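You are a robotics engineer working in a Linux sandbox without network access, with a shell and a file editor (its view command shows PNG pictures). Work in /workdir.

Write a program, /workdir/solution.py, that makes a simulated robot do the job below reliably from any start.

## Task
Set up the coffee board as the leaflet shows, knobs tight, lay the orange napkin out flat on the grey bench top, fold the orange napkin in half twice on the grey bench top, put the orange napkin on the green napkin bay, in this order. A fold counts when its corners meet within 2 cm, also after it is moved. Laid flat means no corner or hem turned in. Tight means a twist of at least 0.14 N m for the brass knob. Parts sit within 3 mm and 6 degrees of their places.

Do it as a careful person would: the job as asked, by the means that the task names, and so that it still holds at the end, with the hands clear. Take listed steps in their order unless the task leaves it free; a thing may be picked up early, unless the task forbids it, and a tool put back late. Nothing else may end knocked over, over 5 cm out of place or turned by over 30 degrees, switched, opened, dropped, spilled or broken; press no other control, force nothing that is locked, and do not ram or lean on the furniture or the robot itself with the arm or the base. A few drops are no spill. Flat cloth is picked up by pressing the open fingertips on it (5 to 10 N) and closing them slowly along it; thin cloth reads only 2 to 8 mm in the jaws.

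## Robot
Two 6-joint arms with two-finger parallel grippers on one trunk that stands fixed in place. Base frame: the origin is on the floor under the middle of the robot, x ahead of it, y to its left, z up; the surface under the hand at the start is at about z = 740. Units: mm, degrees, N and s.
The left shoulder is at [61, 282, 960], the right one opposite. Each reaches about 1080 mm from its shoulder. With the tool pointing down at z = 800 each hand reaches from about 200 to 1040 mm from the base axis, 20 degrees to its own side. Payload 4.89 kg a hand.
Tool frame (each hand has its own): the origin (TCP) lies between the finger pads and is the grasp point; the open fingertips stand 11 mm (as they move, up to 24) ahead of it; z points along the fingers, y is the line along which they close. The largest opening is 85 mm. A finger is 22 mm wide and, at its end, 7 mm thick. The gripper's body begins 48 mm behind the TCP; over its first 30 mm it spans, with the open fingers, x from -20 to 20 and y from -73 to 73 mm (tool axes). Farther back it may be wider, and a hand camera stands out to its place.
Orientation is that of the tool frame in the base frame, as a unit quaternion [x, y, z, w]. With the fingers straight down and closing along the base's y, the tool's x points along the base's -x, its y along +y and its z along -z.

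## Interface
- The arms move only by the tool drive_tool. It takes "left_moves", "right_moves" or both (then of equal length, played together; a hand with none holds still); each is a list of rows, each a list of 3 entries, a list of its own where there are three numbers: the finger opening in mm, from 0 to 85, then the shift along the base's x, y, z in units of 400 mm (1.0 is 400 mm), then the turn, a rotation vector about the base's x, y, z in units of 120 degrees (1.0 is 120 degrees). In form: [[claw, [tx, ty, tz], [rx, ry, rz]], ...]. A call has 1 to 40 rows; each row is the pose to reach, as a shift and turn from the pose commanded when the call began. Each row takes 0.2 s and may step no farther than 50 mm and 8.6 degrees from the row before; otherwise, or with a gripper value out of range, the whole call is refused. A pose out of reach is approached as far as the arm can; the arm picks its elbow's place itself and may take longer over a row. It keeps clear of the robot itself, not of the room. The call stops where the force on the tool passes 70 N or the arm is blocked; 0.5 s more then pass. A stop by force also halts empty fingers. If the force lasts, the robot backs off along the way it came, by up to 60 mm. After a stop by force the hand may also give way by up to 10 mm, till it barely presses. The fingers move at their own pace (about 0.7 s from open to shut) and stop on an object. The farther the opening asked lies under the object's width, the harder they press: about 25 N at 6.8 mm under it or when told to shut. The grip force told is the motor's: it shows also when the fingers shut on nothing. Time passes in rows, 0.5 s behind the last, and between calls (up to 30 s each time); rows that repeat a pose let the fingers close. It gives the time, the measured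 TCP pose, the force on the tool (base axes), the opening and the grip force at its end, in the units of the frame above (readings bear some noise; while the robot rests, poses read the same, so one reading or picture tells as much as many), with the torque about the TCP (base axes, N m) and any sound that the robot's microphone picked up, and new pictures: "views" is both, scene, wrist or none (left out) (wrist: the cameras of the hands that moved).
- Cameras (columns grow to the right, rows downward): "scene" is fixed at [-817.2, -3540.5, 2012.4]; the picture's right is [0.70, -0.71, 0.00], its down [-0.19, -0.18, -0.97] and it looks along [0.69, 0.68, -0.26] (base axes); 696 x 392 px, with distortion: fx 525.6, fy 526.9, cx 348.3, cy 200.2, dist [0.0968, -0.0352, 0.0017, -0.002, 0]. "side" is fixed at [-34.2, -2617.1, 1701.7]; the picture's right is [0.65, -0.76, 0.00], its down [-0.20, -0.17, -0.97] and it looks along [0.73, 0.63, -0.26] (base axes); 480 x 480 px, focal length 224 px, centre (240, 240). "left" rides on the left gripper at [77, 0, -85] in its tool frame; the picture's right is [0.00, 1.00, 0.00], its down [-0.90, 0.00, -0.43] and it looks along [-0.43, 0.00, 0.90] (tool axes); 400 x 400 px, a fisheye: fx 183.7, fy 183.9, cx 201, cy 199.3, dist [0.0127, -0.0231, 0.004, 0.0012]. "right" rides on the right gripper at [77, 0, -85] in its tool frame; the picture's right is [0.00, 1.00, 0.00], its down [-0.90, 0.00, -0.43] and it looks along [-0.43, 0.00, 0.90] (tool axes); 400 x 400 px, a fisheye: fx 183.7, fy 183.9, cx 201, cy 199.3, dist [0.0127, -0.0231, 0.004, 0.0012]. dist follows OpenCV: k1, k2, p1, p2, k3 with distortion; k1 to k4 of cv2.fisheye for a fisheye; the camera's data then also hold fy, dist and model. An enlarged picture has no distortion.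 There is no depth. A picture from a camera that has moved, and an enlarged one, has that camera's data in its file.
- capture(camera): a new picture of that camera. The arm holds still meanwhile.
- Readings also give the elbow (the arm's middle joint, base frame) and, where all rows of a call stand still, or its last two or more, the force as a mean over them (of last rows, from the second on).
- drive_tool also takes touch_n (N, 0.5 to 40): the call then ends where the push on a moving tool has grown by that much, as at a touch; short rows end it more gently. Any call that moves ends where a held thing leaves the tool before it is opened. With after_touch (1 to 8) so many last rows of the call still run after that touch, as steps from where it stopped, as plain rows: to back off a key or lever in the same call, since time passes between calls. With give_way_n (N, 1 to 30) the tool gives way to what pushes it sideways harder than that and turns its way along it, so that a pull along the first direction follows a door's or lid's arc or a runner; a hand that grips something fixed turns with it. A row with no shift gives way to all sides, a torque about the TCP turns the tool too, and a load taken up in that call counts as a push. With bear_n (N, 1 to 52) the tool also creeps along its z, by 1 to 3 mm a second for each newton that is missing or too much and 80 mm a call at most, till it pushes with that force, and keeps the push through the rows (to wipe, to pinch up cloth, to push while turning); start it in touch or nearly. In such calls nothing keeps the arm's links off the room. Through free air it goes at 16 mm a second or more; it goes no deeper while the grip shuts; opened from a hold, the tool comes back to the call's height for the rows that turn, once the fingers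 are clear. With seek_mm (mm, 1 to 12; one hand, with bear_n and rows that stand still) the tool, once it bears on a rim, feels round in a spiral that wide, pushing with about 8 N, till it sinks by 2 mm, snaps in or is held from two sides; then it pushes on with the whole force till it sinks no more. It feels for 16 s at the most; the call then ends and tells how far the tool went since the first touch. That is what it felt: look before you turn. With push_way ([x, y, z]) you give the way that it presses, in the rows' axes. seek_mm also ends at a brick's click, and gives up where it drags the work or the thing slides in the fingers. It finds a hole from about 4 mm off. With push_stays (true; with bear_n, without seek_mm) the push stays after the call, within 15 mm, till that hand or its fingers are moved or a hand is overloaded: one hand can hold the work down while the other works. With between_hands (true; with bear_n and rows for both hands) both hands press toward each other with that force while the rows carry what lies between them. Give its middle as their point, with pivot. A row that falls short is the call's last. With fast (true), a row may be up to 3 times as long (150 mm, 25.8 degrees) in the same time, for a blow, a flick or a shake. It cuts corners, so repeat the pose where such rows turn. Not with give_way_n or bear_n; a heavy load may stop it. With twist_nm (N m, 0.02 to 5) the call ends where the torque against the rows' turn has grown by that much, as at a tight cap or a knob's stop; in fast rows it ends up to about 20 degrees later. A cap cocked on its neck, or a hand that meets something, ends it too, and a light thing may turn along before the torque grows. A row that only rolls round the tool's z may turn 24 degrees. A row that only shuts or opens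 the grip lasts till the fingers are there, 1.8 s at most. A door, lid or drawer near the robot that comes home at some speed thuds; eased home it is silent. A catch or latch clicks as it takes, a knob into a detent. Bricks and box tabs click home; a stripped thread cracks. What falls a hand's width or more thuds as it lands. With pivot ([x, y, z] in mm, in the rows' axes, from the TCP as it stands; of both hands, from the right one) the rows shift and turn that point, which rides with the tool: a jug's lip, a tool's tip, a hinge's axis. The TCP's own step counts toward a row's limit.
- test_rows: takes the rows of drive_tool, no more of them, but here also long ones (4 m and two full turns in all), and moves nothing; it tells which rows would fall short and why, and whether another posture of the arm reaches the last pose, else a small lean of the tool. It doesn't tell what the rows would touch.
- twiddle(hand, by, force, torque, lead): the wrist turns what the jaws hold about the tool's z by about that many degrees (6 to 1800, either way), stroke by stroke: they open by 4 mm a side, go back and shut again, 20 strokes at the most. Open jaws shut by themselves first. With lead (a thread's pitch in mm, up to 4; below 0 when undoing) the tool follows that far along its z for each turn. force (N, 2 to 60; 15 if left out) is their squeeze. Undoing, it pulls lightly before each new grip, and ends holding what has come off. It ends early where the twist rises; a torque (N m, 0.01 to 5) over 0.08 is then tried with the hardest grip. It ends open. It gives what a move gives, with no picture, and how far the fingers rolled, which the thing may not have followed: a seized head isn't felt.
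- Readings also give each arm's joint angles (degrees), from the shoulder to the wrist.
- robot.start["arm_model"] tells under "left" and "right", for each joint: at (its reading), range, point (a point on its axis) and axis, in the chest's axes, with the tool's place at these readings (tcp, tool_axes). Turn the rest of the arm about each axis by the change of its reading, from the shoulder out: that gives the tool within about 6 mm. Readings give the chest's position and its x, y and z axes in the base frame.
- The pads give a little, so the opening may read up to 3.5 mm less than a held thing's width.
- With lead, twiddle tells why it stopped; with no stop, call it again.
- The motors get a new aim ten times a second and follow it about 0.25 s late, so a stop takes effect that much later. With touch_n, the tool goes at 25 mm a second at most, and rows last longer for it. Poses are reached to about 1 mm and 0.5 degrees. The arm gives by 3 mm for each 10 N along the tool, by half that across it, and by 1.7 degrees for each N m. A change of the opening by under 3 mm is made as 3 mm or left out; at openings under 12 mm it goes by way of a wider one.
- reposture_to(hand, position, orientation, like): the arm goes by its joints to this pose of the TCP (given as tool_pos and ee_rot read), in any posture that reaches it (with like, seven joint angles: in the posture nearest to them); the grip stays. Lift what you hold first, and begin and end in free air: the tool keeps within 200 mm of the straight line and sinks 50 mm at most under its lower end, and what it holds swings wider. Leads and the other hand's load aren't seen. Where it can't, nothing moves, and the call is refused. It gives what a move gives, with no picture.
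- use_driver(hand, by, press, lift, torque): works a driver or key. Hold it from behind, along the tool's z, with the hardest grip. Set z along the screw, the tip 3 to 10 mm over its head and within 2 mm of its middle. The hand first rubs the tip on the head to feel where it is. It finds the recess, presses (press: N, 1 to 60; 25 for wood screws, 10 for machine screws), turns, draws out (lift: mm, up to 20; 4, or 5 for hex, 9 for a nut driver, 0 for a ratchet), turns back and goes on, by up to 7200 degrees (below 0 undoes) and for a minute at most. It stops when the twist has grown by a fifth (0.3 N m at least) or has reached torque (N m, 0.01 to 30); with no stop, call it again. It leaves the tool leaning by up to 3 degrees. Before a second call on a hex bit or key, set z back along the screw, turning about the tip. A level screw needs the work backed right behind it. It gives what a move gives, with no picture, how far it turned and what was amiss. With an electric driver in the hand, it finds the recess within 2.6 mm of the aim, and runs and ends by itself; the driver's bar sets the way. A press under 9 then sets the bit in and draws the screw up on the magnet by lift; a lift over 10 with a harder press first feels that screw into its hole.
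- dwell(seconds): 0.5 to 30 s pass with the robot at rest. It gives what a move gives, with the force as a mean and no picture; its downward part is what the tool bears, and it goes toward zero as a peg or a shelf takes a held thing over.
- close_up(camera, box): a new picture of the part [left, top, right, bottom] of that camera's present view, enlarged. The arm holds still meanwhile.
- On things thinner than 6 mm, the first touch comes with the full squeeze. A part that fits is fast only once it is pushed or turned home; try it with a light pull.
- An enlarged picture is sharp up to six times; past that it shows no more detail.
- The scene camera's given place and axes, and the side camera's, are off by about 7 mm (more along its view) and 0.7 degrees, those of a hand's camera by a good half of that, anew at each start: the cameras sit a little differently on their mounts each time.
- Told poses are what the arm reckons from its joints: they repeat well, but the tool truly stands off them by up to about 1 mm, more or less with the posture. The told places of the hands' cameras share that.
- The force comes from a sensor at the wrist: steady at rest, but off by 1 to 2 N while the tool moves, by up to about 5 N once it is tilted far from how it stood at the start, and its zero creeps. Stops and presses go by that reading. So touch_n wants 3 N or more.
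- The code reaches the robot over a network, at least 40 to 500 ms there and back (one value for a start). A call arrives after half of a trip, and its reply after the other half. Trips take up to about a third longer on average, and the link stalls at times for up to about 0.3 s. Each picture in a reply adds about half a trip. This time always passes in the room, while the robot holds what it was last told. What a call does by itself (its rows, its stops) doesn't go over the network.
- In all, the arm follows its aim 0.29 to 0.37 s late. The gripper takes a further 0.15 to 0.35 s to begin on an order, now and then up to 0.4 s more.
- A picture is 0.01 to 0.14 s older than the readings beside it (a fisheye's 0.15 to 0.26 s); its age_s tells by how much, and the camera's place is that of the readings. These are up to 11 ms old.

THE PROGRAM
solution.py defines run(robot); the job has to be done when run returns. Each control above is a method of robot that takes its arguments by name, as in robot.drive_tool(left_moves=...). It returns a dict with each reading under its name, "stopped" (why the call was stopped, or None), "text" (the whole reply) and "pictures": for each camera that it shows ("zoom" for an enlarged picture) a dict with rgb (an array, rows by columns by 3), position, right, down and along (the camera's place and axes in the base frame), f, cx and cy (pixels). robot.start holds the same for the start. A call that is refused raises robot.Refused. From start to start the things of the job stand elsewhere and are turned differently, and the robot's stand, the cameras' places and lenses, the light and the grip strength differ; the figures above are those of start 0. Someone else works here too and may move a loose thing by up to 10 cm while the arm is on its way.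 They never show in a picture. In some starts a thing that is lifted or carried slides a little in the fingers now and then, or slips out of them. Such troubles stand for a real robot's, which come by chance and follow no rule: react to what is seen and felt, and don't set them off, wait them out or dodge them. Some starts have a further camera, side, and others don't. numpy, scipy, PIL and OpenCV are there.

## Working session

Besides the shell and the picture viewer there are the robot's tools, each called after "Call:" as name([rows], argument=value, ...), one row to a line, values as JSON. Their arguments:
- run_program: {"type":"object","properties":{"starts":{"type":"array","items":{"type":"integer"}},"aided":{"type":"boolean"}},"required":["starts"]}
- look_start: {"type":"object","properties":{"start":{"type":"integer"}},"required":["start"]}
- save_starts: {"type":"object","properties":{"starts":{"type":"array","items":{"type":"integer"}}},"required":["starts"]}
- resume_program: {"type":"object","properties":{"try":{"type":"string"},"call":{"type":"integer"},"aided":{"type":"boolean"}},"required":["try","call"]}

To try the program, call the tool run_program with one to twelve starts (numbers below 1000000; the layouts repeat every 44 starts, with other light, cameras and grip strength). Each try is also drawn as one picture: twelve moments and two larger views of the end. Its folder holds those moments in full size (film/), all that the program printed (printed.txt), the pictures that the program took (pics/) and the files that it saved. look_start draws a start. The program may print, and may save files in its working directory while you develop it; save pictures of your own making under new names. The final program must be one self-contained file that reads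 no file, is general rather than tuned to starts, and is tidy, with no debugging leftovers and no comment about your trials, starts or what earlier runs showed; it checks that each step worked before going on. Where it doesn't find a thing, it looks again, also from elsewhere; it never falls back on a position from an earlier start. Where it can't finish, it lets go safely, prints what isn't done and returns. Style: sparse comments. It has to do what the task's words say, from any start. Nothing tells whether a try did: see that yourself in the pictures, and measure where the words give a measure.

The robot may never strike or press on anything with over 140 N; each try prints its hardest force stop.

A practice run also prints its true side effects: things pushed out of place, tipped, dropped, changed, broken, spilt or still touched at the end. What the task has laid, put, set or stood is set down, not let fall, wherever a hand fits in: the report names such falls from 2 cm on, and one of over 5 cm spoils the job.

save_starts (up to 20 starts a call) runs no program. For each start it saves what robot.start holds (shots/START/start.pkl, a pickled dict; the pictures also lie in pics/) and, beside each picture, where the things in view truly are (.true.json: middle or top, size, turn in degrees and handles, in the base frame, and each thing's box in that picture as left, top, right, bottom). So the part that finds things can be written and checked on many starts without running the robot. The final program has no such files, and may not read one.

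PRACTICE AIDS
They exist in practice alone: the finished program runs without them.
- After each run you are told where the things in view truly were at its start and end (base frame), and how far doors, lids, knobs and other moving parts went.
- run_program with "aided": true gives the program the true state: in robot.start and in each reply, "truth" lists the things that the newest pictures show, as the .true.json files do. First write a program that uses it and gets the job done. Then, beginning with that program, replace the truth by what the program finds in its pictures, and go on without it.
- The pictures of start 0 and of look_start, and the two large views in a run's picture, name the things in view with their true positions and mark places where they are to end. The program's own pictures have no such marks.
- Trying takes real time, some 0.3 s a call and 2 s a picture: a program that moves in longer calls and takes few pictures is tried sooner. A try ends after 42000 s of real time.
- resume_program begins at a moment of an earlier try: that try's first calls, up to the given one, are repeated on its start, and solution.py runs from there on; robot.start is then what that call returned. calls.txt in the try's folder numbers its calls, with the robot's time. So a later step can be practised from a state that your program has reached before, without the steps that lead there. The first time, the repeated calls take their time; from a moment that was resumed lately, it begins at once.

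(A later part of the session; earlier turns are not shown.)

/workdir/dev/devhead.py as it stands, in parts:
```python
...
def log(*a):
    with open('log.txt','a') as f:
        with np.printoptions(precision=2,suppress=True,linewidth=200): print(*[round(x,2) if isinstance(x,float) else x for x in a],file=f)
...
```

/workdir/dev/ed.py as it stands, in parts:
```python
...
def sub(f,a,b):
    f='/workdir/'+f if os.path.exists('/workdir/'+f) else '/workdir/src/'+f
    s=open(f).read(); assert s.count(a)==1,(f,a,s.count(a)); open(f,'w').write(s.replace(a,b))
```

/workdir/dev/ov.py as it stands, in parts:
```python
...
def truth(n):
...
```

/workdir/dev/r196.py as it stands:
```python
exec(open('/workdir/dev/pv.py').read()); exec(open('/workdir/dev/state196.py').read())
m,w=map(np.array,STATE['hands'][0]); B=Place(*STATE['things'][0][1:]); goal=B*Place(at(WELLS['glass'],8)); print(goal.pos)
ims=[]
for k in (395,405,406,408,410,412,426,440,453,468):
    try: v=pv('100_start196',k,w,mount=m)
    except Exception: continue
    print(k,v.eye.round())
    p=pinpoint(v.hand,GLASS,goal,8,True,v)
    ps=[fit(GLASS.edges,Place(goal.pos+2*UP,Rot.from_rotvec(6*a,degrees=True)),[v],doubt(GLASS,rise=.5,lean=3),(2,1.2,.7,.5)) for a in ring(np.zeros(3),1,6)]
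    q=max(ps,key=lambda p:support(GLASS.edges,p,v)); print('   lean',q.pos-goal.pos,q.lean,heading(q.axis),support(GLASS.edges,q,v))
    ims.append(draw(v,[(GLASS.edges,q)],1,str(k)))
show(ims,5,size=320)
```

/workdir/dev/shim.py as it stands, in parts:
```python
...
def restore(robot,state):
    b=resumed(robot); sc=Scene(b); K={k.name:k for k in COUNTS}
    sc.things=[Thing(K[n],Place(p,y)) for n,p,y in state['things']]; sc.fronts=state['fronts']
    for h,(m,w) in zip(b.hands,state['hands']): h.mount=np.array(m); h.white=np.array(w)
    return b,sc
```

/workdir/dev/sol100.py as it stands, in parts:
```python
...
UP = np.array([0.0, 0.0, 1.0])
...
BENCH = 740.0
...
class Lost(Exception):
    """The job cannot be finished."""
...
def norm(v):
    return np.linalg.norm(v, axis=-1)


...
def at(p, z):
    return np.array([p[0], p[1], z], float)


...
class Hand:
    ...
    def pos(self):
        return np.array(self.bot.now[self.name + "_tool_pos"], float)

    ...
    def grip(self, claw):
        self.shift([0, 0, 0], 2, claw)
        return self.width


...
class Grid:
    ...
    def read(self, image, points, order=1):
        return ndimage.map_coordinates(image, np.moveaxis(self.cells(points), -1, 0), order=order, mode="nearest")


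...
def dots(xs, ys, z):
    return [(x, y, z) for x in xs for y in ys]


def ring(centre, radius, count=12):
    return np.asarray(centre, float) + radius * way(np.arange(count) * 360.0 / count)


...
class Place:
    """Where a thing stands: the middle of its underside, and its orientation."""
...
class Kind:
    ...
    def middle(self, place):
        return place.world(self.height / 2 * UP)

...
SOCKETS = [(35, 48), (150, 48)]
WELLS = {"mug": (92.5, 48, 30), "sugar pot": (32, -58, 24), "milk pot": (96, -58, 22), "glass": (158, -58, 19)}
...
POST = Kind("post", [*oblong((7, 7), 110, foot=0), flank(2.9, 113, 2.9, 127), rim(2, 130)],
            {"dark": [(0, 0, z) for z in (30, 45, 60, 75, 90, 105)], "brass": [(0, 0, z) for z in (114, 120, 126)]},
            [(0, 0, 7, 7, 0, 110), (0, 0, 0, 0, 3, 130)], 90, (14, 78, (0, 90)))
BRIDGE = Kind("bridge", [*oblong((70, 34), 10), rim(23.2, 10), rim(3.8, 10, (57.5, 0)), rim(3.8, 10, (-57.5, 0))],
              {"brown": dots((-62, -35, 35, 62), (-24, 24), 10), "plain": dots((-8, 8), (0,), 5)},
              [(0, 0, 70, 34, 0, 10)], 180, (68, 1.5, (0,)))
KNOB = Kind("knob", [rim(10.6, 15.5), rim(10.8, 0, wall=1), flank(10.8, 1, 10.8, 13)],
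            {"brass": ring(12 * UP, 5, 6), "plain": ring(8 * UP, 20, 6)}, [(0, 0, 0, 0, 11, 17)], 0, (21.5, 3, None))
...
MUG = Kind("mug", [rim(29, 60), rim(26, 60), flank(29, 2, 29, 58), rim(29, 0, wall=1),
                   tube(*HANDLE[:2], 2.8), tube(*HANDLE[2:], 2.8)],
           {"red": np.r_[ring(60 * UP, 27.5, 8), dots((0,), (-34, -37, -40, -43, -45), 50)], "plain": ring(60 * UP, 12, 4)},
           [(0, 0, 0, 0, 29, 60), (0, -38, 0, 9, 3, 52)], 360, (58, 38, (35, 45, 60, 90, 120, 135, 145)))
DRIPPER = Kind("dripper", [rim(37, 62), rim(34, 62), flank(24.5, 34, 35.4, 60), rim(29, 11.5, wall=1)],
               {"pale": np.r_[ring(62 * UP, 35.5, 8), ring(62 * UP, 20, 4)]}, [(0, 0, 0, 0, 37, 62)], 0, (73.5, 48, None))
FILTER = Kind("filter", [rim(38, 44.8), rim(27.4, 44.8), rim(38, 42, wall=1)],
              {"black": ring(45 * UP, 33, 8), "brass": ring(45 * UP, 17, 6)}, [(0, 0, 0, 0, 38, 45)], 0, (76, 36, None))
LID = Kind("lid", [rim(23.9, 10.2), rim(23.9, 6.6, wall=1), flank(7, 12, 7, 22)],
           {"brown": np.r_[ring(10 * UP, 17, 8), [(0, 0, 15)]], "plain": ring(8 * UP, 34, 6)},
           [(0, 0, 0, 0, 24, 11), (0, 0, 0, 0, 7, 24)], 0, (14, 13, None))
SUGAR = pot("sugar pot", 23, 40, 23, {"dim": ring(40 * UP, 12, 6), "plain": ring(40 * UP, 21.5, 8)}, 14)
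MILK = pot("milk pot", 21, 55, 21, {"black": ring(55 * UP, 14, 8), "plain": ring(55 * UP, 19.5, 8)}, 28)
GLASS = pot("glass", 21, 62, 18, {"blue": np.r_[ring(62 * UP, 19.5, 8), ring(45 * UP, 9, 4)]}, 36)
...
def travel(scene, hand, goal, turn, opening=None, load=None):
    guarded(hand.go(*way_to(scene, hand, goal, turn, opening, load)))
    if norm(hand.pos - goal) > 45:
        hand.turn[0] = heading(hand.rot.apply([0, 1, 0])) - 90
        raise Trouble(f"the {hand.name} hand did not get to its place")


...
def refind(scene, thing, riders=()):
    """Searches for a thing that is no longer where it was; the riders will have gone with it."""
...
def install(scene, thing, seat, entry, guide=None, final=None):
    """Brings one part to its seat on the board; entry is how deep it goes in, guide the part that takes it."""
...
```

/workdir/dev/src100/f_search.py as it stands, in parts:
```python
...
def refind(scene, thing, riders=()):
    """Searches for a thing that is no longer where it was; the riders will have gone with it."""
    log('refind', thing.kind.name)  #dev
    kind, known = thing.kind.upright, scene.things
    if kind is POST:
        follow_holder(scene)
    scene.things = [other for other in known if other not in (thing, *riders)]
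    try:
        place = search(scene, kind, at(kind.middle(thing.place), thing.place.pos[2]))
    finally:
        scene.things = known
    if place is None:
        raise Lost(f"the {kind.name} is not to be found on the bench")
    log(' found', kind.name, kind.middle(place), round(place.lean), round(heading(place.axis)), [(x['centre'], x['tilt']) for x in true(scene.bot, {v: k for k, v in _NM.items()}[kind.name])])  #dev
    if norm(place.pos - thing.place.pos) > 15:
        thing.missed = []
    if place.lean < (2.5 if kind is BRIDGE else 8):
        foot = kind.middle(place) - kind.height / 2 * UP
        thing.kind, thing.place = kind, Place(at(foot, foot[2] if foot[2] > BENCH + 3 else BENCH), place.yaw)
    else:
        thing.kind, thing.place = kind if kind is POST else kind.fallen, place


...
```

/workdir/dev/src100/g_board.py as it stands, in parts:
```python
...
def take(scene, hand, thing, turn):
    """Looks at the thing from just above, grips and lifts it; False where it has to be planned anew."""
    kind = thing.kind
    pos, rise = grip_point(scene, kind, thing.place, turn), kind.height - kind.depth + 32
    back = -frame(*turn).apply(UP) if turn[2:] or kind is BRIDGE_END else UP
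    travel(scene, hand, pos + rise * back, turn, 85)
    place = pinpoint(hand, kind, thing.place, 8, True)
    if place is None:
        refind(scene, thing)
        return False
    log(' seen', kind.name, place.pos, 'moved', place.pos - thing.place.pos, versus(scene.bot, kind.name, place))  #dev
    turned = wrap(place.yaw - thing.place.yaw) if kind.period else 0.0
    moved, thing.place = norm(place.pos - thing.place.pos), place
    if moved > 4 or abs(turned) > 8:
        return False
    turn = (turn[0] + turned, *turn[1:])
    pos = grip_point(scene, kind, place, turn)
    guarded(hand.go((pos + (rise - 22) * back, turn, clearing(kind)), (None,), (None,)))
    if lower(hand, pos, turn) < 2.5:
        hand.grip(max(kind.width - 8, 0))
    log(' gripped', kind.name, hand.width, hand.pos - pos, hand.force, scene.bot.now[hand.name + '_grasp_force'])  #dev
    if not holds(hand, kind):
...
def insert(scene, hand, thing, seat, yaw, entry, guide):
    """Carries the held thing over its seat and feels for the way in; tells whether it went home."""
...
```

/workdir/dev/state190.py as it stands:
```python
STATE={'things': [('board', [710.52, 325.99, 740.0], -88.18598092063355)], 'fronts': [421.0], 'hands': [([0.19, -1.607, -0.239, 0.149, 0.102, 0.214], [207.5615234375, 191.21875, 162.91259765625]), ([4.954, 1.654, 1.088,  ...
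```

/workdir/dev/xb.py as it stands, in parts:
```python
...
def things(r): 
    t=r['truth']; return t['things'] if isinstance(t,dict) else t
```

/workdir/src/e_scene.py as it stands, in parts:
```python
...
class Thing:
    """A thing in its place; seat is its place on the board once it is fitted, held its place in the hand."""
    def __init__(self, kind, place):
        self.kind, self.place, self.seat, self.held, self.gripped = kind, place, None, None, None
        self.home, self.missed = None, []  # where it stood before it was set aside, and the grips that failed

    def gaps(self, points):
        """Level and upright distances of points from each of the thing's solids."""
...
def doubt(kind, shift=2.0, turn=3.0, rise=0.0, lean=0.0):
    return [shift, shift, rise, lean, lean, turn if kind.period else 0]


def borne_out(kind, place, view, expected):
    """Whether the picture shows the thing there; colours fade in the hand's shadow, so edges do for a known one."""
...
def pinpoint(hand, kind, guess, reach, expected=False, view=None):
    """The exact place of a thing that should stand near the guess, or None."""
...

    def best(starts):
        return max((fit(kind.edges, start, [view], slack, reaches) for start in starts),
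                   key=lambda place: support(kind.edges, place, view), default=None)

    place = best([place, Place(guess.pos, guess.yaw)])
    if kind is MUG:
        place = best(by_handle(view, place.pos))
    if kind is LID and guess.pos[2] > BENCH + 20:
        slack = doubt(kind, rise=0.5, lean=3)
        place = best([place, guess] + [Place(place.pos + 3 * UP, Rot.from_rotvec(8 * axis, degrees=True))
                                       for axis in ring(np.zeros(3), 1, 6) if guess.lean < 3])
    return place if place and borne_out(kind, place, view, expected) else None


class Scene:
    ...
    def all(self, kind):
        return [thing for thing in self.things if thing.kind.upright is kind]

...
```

View /workdir/dev/m.png

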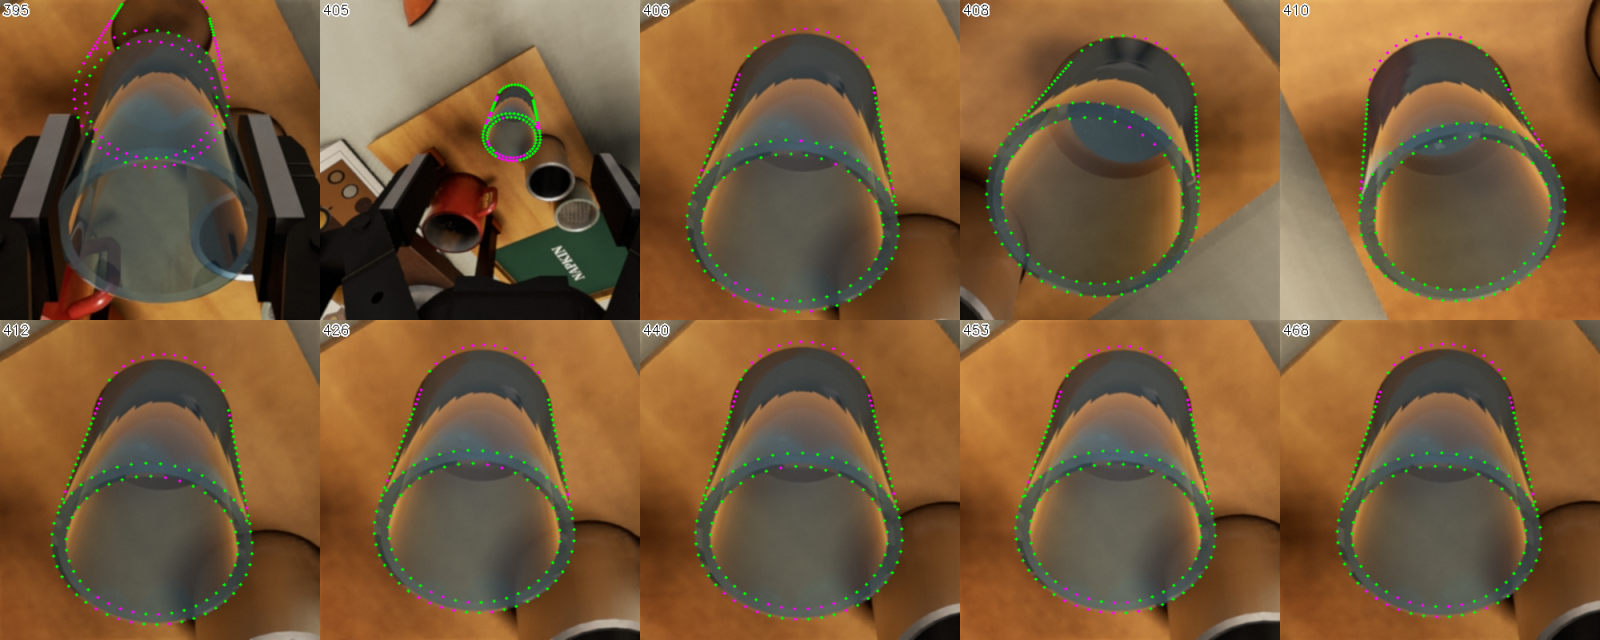

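```bash
cd /workdir; python3 - <<'E'
import sys; sys.path.insert(0,'dev')
from ed import sub
sub('src/e_scene.py','''    if kind is LID and guess.pos[2] > BENCH + 20:
        slack = doubt(kind, rise=0.5, lean=3)
        place = best([place, guess] + [Place(place.pos + 3 * UP, Rot.from_rotvec(8 * axis, degrees=True))
                                       for axis in ring(np.zeros(3), 1, 6) if guess.lean < 3])
''','''    slack, leans = doubt(kind, rise=0.5, lean=3), Rot.from_rotvec(ring(np.zeros(3), 8, 6), degrees=True)
    if kind is LID and guess.pos[2] > BENCH + 20:
        place = best([place, guess] + [Place(place.pos + 3 * UP, lean) for lean in leans if guess.lean < 3])
    elif place and expected and kind in (MUG, SUGAR, MILK, GLASS, DRIPPER, FILTER) and not borne_out(kind, place, view, True):
        place = best([guess] + [Place(guess.pos + 2 * UP, lean * place.rot) for lean in leans])
''')
sub('src/e_scene.py','''the grips that failed
''','''the grips that failed
        self.confirmed = False  # whether a search has just found it where it was thought to be
''')
sub('src/f_search.py','''    if norm(place.pos - thing.place.pos) > 15:
''','''    thing.confirmed = norm(kind.middle(place) - kind.middle(thing.place)) < 4
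    if norm(place.pos - thing.place.pos) > 15:
''')
sub('src/g_board.py','''    travel(scene, hand, pos + rise * back, turn, 85)
    place = pinpoint(hand, kind, thing.place, 8, True)
    if place is None:
''','''    try:
        travel(scene, hand, pos + rise * back, turn, 85)
    except Trouble:
        thing.missed.append(turn)
        raise
    place = pinpoint(hand, kind, thing.place, 8, True) or (thing.place if thing.confirmed else None)
    thing.confirmed = False
    if place is None:
''')
E
sed -i 's/^    ps=.*//; s/^    q=max.*/    q=p or goal; print("   ->",p and (p.pos-goal.pos,p.lean))/' dev/r196.py; python3 dev/r196.py | grep -v check; grep -n "class Place" -A42 src/b*.py src/c*.py | head -70; python3 - <<'E'
import sys; sys.path.insert(0,'/workdir/dev')
from ov import truth
for n in (190,196):
  for x in truth(n): print(n,x['name'],x.get('centre'),x.get('yaw'))
E
grep -n "LL" dev/*.py | grep -v sol | head -5; cat src/j_job.py
```

```text
[691.46 233.07 748.  ]
395 [652. 166. 931.]
   -> None
405 [653. 168. 951.]
   -> None
406 [653. 168. 951.]
   -> None
408 [750. 183. 965.]
   -> None
410 [620. 260. 963.]
   -> None
412 [652. 166. 949.]
   -> None
426 [655. 168. 951.]
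   -> None
440 [643. 175. 950.]
   -> None
453 [650. 170. 951.]
   -> None
468 [642. 177. 950.]
   -> None
src/c_fit.py:3:class Place:
src/c_fit.py-4-    """Where a thing stands: the middle of its underside, and its orientation."""
src/c_fit.py-5-
src/c_fit.py-6-    def __init__(self, pos, rot=0.0):
src/c_fit.py-7-        self.pos, self.rot = np.array(pos, float), rot if isinstance(rot, Rot) else spin(rot)
src/c_fit.py-8-
src/c_fit.py-9-    @property
src/c_fit.py-10-    def yaw(self):
src/c_fit.py-11-        return wrap(heading(self.rot.apply([0, 1, 0])) - 90)
src/c_fit.py-12-
src/c_fit.py-13-    @property
src/c_fit.py-14-    def axis(self):
src/c_fit.py-15-        return self.rot.apply(UP)
src/c_fit.py-16-
src/c_fit.py-17-    @property
src/c_fit.py-18-    def lean(self):
src/c_fit.py-19-        return np.degrees(np.arccos(np.clip(self.axis[2], -1, 1)))
src/c_fit.py-20-
src/c_fit.py-21-    def tilt(self, yaw):
src/c_fit.py-22-        """The tilt at which a hand with this yaw points from the thing's top to its foot."""
src/c_fit.py-23-        return np.degrees(np.arctan2(-self.axis @ way(yaw), self.axis[2]))
src/c_fit.py-24-
src/c_fit.py-25-    def world(self, points):
src/c_fit.py-26-        return np.asarray(points, float) @ self.rot.as_matrix().T + self.pos
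src/c_fit.py-27-
src/c_fit.py-28-    def local(self, points):
src/c_fit.py-29-        return (np.asarray(points, float) - self.pos) @ self.rot.as_matrix()
src/c_fit.py-30-
src/c_fit.py-31-    def __mul__(self, inner):
src/c_fit.py-32-        return Place(self.world(inner.pos), self.rot * inner.rot)
src/c_fit.py-33-
src/c_fit.py-34-    def inverse(self):
src/c_fit.py-35-        return Place(self.local(np.zeros(3)), self.rot.inv())
src/c_fit.py-36-
src/c_fit.py-37-
src/c_fit.py-38-def faced(points, along, *faces):
src/c_fit.py-39-    """Edge points with their direction, seen wherever one of the adjoining faces is."""
src/c_fit.py-40-    pairs = np.stack([points, points + 0.5 * unit(along)], 1)
src/c_fit.py-41-    return lambda eye: pairs[np.any([(unit(eye - points) * face).sum(-1) > 0.08 for face in faces], 0)]
src/c_fit.py-42-
src/c_fit.py-43-
src/c_fit.py-44-def rim(radius, z, centre=(0, 0), wall=0):
src/c_fit.py-45-    """A level circle; with wall, only where the outer (1) or inner (-1) wall above it shows."""
190 coffee board [711.0, 327.0, 753.0] -88.0
190 stand bridge [773.0, -14.0, 745.0] -78.0
190 coffee dripper [510.0, 279.0, 771.0] -92.0
190 stand post [871.0, -95.0, 811.0] -71.0
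190 stand post [890.0, -148.0, 811.0] -71.0
190 mesh filter [525.0, 382.0, 762.0] -90.0
190 enamel mug [459.0, 515.0, 770.0] -49.0
190 sugar pot [548.0, 466.0, 760.0] -83.0
190 milk pot [464.0, 109.0, 767.0] -75.0
190 small water glass [535.0, 92.0, 771.0] -33.0
190 sugar pot lid [694.0, 578.0, 752.0] -44.0
190 brass knob [732.0, -181.0, 748.0] -176.0
190 brass knob [918.0, -212.0, 748.0] -46.0
190 orange napkin [599.0, -18.0, 761.0] None
190 grey bench top None -90.0
190 green napkin bay None -88.0
196 coffee board [749.0, 391.0, 753.0] -90.0
196 stand bridge [680.0, -189.0, 745.0] -160.0
196 coffee dripper [811.0, 129.0, 771.0] -158.0
196 stand post [847.0, -27.0, 811.0] -96.0
196 stand post [841.0, -83.0, 811.0] -96.0
196 mesh filter [566.0, 350.0, 762.0] -5.0
196 enamel mug [588.0, 703.0, 770.0] 175.0
196 sugar pot [586.0, 556.0, 760.0] -42.0
196 milk pot [546.0, 193.0, 767.0] -66.0
196 small water glass [520.0, 106.0, 771.0] 75.0
196 sugar pot lid [711.0, 676.0, 752.0] -81.0
196 brass knob [916.0, -54.0, 748.0] 138.0
196 brass knob [737.0, -95.0, 748.0] -62.0
196 orange napkin [650.0, 26.0, 756.0] None
196 grey bench top None -90.0
196 green napkin bay None -90.0
dev/c10.py:25:    C=shot(sc,(X+80,-30,740),'fold1',170); log('CALL',_N[0])
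dev/cx.py:114:    turn=(f,T,SROLL[h.name] if roll is None else roll); zz=frame(f,T).apply(UP); d=frame(f,T).apply([1,0,0])
dev/cx.py:116:SROLL={'left':90,'right':-90}
dev/mb.py:9:items=[];ALL={}
dev/mb.py:11:    A=ALL[n]=views(f'runs/011_start{n}'); T=json.load(open(f'runs/011_start{n}/truth.json')); B=[t for t in T if t['name']=='coffee board'][0]
# ---------------------------------------------------------------- the whole job

def clear_bench(scene):
    """Sets the post holder aside if it stands where the napkin is to lie."""
    holder, line = scene.one(HOLDER), scene.front + 350
    follow_holder(scene)
    scene.note_cloth(picture(scene.bot.right))
    depth = np.ptp(holder.place.world(HOLDER.shell)[:, 0]) / 2
    if holder.place.pos[0] - depth < line:
        spots = [at((line + depth + 10, holder.place.pos[1] - by), BENCH) for by in range(0, 250, 50)]
        relocate(scene, holder, [Place(spot, holder.place.yaw) for spot in spots if scene.room_for(holder, spot, holder.place.yaw) > 15])


def let_go(scene):
    """Lowers whatever a hand still holds until it bears, opens the hand and takes it up."""
    for hand in scene.bot.hands:
        if hand.claw <= hand.width - 0.7 and hand.pos[2] < 1150:
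            hand.go((at(hand.pos, BENCH + 30),), step=5, touch_n=5)
        hand.grip(min(hand.width + 16, 85))
        hand.go((at(hand.pos, max(hand.pos[2], 1000)),), (None, (0, 0), 85), step=20)


def tidy_up(scene):
    for holder in [holder for holder in scene.all(HOLDER) if holder.home is not None]:
        relocate(scene, holder, [holder.home])
    for hand in scene.bot.hands:
        park(scene, hand)


def carry_out(scene, job, *steps):
    """Does the steps of one part of the job; if it cannot, it says so."""
    try:
        for step in steps:
            step(scene)
            log('DONE', step.__name__, scene.bot.now['time'])  #dev
            step is set_up_board and board_done(scene)  #dev
    except (Trouble, Lost, ValueError, IndexError, cv2.error) as reason:
        log('TROUBLE', repr(reason), '' if isinstance(reason, (Trouble, Lost)) else traceback.format_exc()[-900:])  #dev
        print(f"Not done: {job} ({reason}).")
        return False
    return True


def run(robot):
    scene = Scene(Bot(robot))
    napkin = "laying the napkin flat, folding it twice and putting it on its bay"
    if not (carry_out(scene, f"setting up the coffee board, {napkin}", survey, set_up_board)
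            and carry_out(scene, napkin, clear_bench, fold_and_stow)):
        carry_out(scene, "letting go", let_go)
    if not carry_out(scene, "tidying up", tidy_up):
        carry_out(scene, "letting go", let_go)
```

```bash
cd /workdir; python3 dev/r196.py | head -20; sed -n 84,104p src/e_scene.py; grep -n "def ring" -A5 src/*.py; grep -n confirmed src/*.py
```

```text
[691.46 233.07 748.  ]
395 [652. 166. 931.]
   check glass [695.93 238.23 748.  ] -90.0 0.3482706743971746 0.28990243827678946
   check glass [690.95 232.45 749.86] -90.0 0.3162476586513832 0.1907403308443593
   -> None
405 [653. 168. 951.]
   check glass [695.77 234.35 748.  ] -90.0 0.4426155925667199 0.13404170608663335
   check glass [691.44 232.36 750.09] -90.3 0.5167569146640059 0.0
   -> None
406 [653. 168. 951.]
   check glass [696.43 236.78 748.  ] -90.0 0.5128916270697295 0.36130972409853984
   check glass [691.52 231.97 750.01] -90.4 0.5223435359214669 0.08333333333333333
   -> None
408 [750. 183. 965.]
   check glass [695.49 236.08 748.  ] -90.0 0.4152355755076689 0.4850260117465779
   check glass [691.02 231.89 750.06] -90.5 0.42211181752003024 0.25
   -> None
410 [620. 260. 963.]
   check glass [695.8  235.18 748.  ] -90.0 0.5580359131750399 0.4110945854054644
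   check glass [691.05 231.23 750.  ] -90.4 0.4937873896021042 0.19203457402343152
    yaws = guess.yaw + np.linspace(-spread, spread, 9) if kind.period else [guess.yaw]
    _, place = chart.search(kind, Grid.around(guess.pos, reach, pitch), guess.pos[2], yaws, 1)[0]
    slack, reaches = doubt(kind, lean=1.0 * (kind is POST)), np.array([2, 1.2, 0.7, 0.5]) * pitch

    def best(starts):
        return max((fit(kind.edges, start, [view], slack, reaches) for start in starts),
                   key=lambda place: support(kind.edges, place, view), default=None)

    place = best([place, Place(guess.pos, guess.yaw)])
    if kind is MUG:
        place = best(by_handle(view, place.pos))
    slack, leans = doubt(kind, rise=0.5, lean=3), Rot.from_rotvec(ring(np.zeros(3), 8, 6), degrees=True)
    if kind is LID and guess.pos[2] > BENCH + 20:
        place = best([place, guess] + [Place(place.pos + 3 * UP, lean) for lean in leans if guess.lean < 3])
    elif place and expected and kind in (MUG, SUGAR, MILK, GLASS, DRIPPER, FILTER) and not borne_out(kind, place, view, True):
        place = best([guess] + [Place(guess.pos + 2 * UP, lean * place.rot) for lean in leans])
    return place if place and borne_out(kind, place, view, expected) else None


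class Scene:
    AREA = Grid((400, -480), (1120, 880), 3.0)
src/b_view.py:162:def ring(centre, radius, count=12):
src/b_view.py-163-    return np.asarray(centre, float) + radius * way(np.arange(count) * 360.0 / count)
src/b_view.py-164-
src/b_view.py-165-
src/e_scene.py:9:        self.confirmed = False  # whether a search has just found it where it was thought to be
src/f_search.py:160:    thing.confirmed = norm(kind.middle(place) - kind.middle(thing.place)) < 4
src/g_board.py:134:    place = pinpoint(hand, kind, thing.place, 8, True) or (thing.place if thing.confirmed else None)
src/g_board.py:135:    thing.confirmed = False
src/g_board.py:330:    print("Not confirmed: one knob did not reach the full twist.")
```

```bash
cd /workdir; python3 - <<'E'
import sys; sys.path.insert(0,'dev')
from ed import sub
sub('src/e_scene.py','''    slack, leans = doubt(kind, rise=0.5, lean=3), Rot.from_rotvec(ring(np.zeros(3), 8, 6), degrees=True)
    if kind is LID and guess.pos[2] > BENCH + 20:
        place = best([place, guess] + [Place(place.pos + 3 * UP, lean) for lean in leans if guess.lean < 3])
    elif place and expected and kind in (MUG, SUGAR, MILK, GLASS, DRIPPER, FILTER) and not borne_out(kind, place, view, True):
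''','''    slack = doubt(kind, rise=0.5, lean=3)
    if kind is LID and guess.pos[2] > BENCH + 20:
        leans = Rot.from_rotvec(ring(np.zeros(3), 8, 6), degrees=True)
        place = best([place, guess] + [Place(place.pos + 3 * UP, lean) for lean in leans if guess.lean < 3])
    elif place and expected and kind in (MUG, SUGAR, MILK, GLASS, DRIPPER, FILTER) and not borne_out(kind, place, view, True):
        leans = Rot.from_rotvec(dots(range(-8, 9, 2), range(-8, 9, 2), 0), degrees=True)
''')
E
time python3 dev/r196.py | grep -v check
cat > dev/n6.py <<'E'
import traceback
def run(robot):
    B=Place(*STATE['things'][0][1:])
    STATE['things']+=[('leaflet',(B*Place((260,150,0))).pos,B.yaw),('post holder',(880.5,-121.5,740),-71),('dripper',(510,279,740),0),('filter',(525,382,740),0),('sugar pot',(548,466,740),0),('milk pot',(464,109,740),0),('glass',(535,92,740),0),('lid',(694,578,740),0)]
    b,sc=restore(robot,STATE); b.deadline=b.now['time']+330
    for k,xy,z in ((POST,SOCKETS[0],8),(POST,SOCKETS[1],8),(MUG,WELLS['mug'],8),(BRIDGE,WELLS['mug'],118),(KNOB,SOCKETS[0],128)):
        t=Thing(k,B*Place(at(xy,z))); t.seat=Place(at(xy,z)); sc.things.append(t)
    knob=Thing(KNOB,Place((680,-201,740))); sc.things.append(knob)
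    global screw_down
    def screw_down(hand): raise Lost('reached screw_down')
    try:
        refind(sc,knob); knob.confirmed=False
        install(sc,knob,Place(at(SOCKETS[1],134.4)),4,sc.all(POST)[1],Place(at(SOCKETS[1],128)))
    except Exception as e: log('TROUBLE',traceback.format_exc()[-300:])
    print(open('log.txt').read())
E
dev/mk.sh dev/shim.py dev/state190.py dev/n6.py
```

```text
[691.46 233.07 748.  ]
395 [652. 166. 931.]
   -> None
405 [653. 168. 951.]
   -> (array([-0.13, -0.75,  1.85]), np.float64(5.442270146973446))
406 [653. 168. 951.]
   -> (array([-0.69, -1.78,  1.94]), np.float64(6.659217719947716))
408 [750. 183. 965.]
   -> (array([-0.79, -1.9 ,  1.88]), np.float64(6.81498452294498))
410 [620. 260. 963.]
   -> (array([-1.28, -2.1 ,  1.95]), np.float64(6.774018563558064))
412 [652. 166. 949.]
   -> (array([-1.  , -1.97,  1.61]), np.float64(6.739303702112024))
426 [655. 168. 951.]
   -> (array([-0.75, -2.09,  1.84]), np.float64(6.691529962040381))
440 [643. 175. 950.]
   -> (array([-1.08, -2.16,  2.  ]), np.float64(6.789042653435955))
453 [650. 170. 951.]
   -> (array([-0.7 , -1.92,  1.51]), np.float64(6.379379303369586))
468 [642. 177. 950.]
   -> (array([-1.08, -2.06,  1.79]), np.float64(6.7966891565368215))
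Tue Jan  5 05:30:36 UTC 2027
real	0m7.004s
user	0m6.941s
sys	0m0.116s
```

Call:
resume_program(try="100_start190", call=244, aided=true)

```text
start 190: the program ran to its end; ended at 767 s after 74 calls; force stops 0; side effects: cof nut0 is still touched; picture: runs/102_start190/film.png
truly, at the start (base frame, mm): coffee board middle [711.0, 327.0, 753.0], turned -88.0 degrees; stand bridge middle [773.0, -14.0, 745.0], turned -78.0 degrees; coffee dripper middle [510.0, 279.0, 771.0], turned -92.0 degrees; stand post middle [871.0, -95.0, 811.0], turned -71.0 degrees; stand post middle [890.0, -148.0, 811.0], turned -71.0 degrees; mesh filter middle [525.0, 382.0, 762.0], turned -90.0 degrees; enamel mug middle [459.0, 515.0, 770.0], turned -49.0 degrees; sugar pot middle [548.0, 466.0, 760.0], turned -83.0 degrees; milk pot middle [464.0, 109.0, 767.0], turned -75.0 degrees; small water glass middle [535.0, 92.0, 771.0], turned -33.0 degrees; sugar pot lid middle [694.0, 578.0, 752.0], turned -44.0 degrees; brass knob middle [732.0, -181.0, 748.0], turned -176.0 degrees; brass knob middle [918.0, -212.0, 748.0], turned -46.0 degrees; orange napkin middle [599.0, -18.0, 761.0], its own corners [[682.0, 63.0, 747.0], [681.0, 26.0, 741.0], [481.0, -59.0, 744.0], [604.0, -19.0, 785.0]], 25% lying open; grey bench top top [780.0, 150.0, 740.0], turned -90.0 degrees; green napkin bay top [708.0, 425.0, 748.0], turned -88.0 degrees
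truly, at the end (base frame, mm): coffee board middle [710.0, 326.0, 753.0], turned -88.0 degrees; stand bridge middle [762.0, 234.0, 863.0], turned -88.0 degrees; coffee dripper middle [510.0, 279.0, 771.0], turned -92.0 degrees; stand post middle [759.0, 292.0, 813.0], turned 0.0 degrees; stand post middle [763.0, 178.0, 813.0], turned -88.0 degrees; mesh filter middle [525.0, 382.0, 762.0], turned -90.0 degrees; enamel mug middle [750.0, 234.0, 778.0], turned -89.0 degrees; sugar pot middle [548.0, 466.0, 760.0], turned -83.0 degrees; milk pot middle [464.0, 109.0, 767.0], turned -75.0 degrees; small water glass middle [535.0, 92.0, 771.0], turned -33.0 degrees; sugar pot lid middle [694.0, 578.0, 752.0], turned -44.0 degrees; brass knob middle [763.0, 178.0, 882.0], turned 131.0 degrees; brass knob middle [759.0, 292.0, 876.0], turned -132.0 degrees; orange napkin middle [599.0, -18.0, 761.0], its own corners [[682.0, 63.0, 747.0], [681.0, 26.0, 741.0], [481.0, -59.0, 744.0], [604.0, -19.0, 785.0]], 25% lying open; grey bench top top [780.0, 150.0, 740.0], turned -90.0 degrees; green napkin bay top [707.0, 424.0, 748.0], turned -88.0 degrees
72), (0.54, 90, 175), (0.99, 179, 162)] colour 1.0
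 found knob [ 678.57 -200.96  747.92] 179 162 [([680.0, -201.0, 748.0], 180), ([759.0, 292.0, 876.0], 0)]
route knob right [-17.8  -47.85] [90. 47.] relay [ 731.   -248.48  750.77] 86
   lying [-0.42 -0.39 -0.06] 0.57
 seen knob [ 678.27 -201.39  756.36] moved [-0.42 -0.39 -0.06] [err [-1.7, -0.4, 16.4] yaw 5.0 truetilt 180]
 gripped knob 20.5 [ 0.33 -0.44  0.2 ] [-0.8  0.8  1.8] 26.5
 held knob 20.5 change [ 0.11  0.06 -0.39] [-0.18  0.08  0.09] 0.83 [err [0.1, -8.4, 14.6] yaw 76.8 truetilt 85]
 down knob [-0.3   0.09  0.02] [-0.3  0.5  1.5] [err [0.7, -8.4, 13.8] yaw 75.9 truetilt 85]
route knob right [-89.84  33.97] [-28.19 -52.  ] relay [ 731. -240.  740.] 0
   lying [-0.46 -0.62 -0.04] 0.87
 seen knob [ 730.24 -249.01  750.75] moved [-0.46 -0.62 -0.04] [err [0.2, -9.0, 14.7] yaw 78.5 truetilt 86]
 gripped knob 22.0 [0.06 0.13 0.  ] [0.4 0.6 0.8] 33.4
 held knob 22.0 change [-0.3  -0.02 -0.75] [0.1  0.3  0.07] 0.74 [err [-0.2, -0.8, 0.2] yaw 5.1 truetilt 1]
 down knob [ 0.47 -0.11  0.15] [-0.6  0.9  2.9] [err [0.5, -1.1, 0.1] yaw 5.1 truetilt 1]
route knob right [-0.92  0.  ] [1.81 0.  ] relay [ 711. -200.  740.] 0
   check knob [ 730.54 -240.26  740.  ] 134.1 0.78 0.67
 seen knob [ 730.54 -240.26  740.  ] moved [-0.93 -0.15  0.  ] [err [-0.5, -0.3, 0.0] yaw 5.1 truetilt 0]
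 gripped knob 22.0 [ 0.06 -0.34 -0.26] [-0.6 -0.1  0.9] 33.4
 held knob 22.0 change [ 0.62 -0.38  0.3 ] [-0.31 -0.52  0.  ] 0.71 [err [-0.3, -0.9, 0.0] yaw 5.5 truetilt 1]
 down knob [ 0.03 -0.03  0.31] [-0.7  0.4  0.2] [err [0.0, -1.0, 0.3] yaw 5.5 truetilt 0]
route knob left [1.49 0.  ] [1.81 0.  ]  [763.24 177.58 874.4 ] 0
   check knob [ 711.09 -199.39  740.  ] 136.5 0.88 0.0
 seen knob [ 711.09 -199.39  740.  ] moved [0.06 0.64 0.  ] [err [0.1, -0.4, 0.0] yaw 5.5 truetilt 0]
 gripped knob 22.0 [ 0.01 -0.11 -0.76] [ 0.4  0.5 -0.2] 33.4
 held knob 22.0 change [ 0.06 -0.15  0.26] [-0.29  0.36 -0.  ] 0.65 [err [-0.3, -0.1, 0.6] yaw 6.1 truetilt 0]
 board [-0.75 -0.21  0.21] -0.01 0.06 0.71
 guide [0.26 0.03 0.  ] 0.97
 down knob [ 0.38  0.45 -0.04] [-0.3  0.6  0. ] [err [0.1, -0.1, 0.4] yaw 5.9 truetilt 0]
 in knob 0 (0, 0, 0)
TROUBLE ^^^^^^^^^^^^
  File "solution.py", line 1787, in install
    screw_down(hand)
    ~~~~~~~~~~^^^^^^
  File "solution.py", line 2802, in screw_down
    def screw_down(hand): raise Lost('reached screw_down')
                          ^^^^^^^^^^^^^^^^^^^^^^^^^^^^^^^^
<run_path>.Lost: reached screw_down
```

```bash
cd /workdir; python3 dev/final.py; cp solution.py dev/sol103.py; cp -r src dev/src103; diff dev/sol100.py solution.py; python3 -m pyflakes solution.py 2>&1 | head
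```

```text
undefined set()
unused {None, '__init__', '_', '__mul__'}
2661 lines; longest 151
774a775
>         self.confirmed = False  # whether a search has just found it where it was thought to be
854a856
>     slack = doubt(kind, rise=0.5, lean=3)
856,858c858,862
<         slack = doubt(kind, rise=0.5, lean=3)
<         place = best([place, guess] + [Place(place.pos + 3 * UP, Rot.from_rotvec(8 * axis, degrees=True))
<                                        for axis in ring(np.zeros(3), 1, 6) if guess.lean < 3])
---
>         leans = Rot.from_rotvec(ring(np.zeros(3), 8, 6), degrees=True)
>         place = best([place, guess] + [Place(place.pos + 3 * UP, lean) for lean in leans if guess.lean < 3])
>     elif place and expected and kind in (MUG, SUGAR, MILK, GLASS, DRIPPER, FILTER) and not borne_out(kind, place, view, True):
>         leans = Rot.from_rotvec(dots(range(-8, 9, 2), range(-8, 9, 2), 0), degrees=True)
>         place = best([guess] + [Place(guess.pos + 2 * UP, lean * place.rot) for lean in leans])
934a939,940
>                 if thing.place.lean > 12:
>                     upright = points[..., 2:] - thing.kind.hull(thing.place)[:, 2].max()
1254a1261
>     thing.confirmed = norm(kind.middle(place) - kind.middle(thing.place)) < 4
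1425,1426c1432,1438
<     travel(scene, hand, pos + rise * back, turn, 85)
<     place = pinpoint(hand, kind, thing.place, 8, True)
---
>     try:
>         travel(scene, hand, pos + rise * back, turn, 85)
>     except Trouble:
>         thing.missed.append(turn)
>         raise
>     place = pinpoint(hand, kind, thing.place, 8, True) or (thing.place if thing.confirmed else None)
>     thing.confirmed = False
python3.13: No module named pyflakes
```

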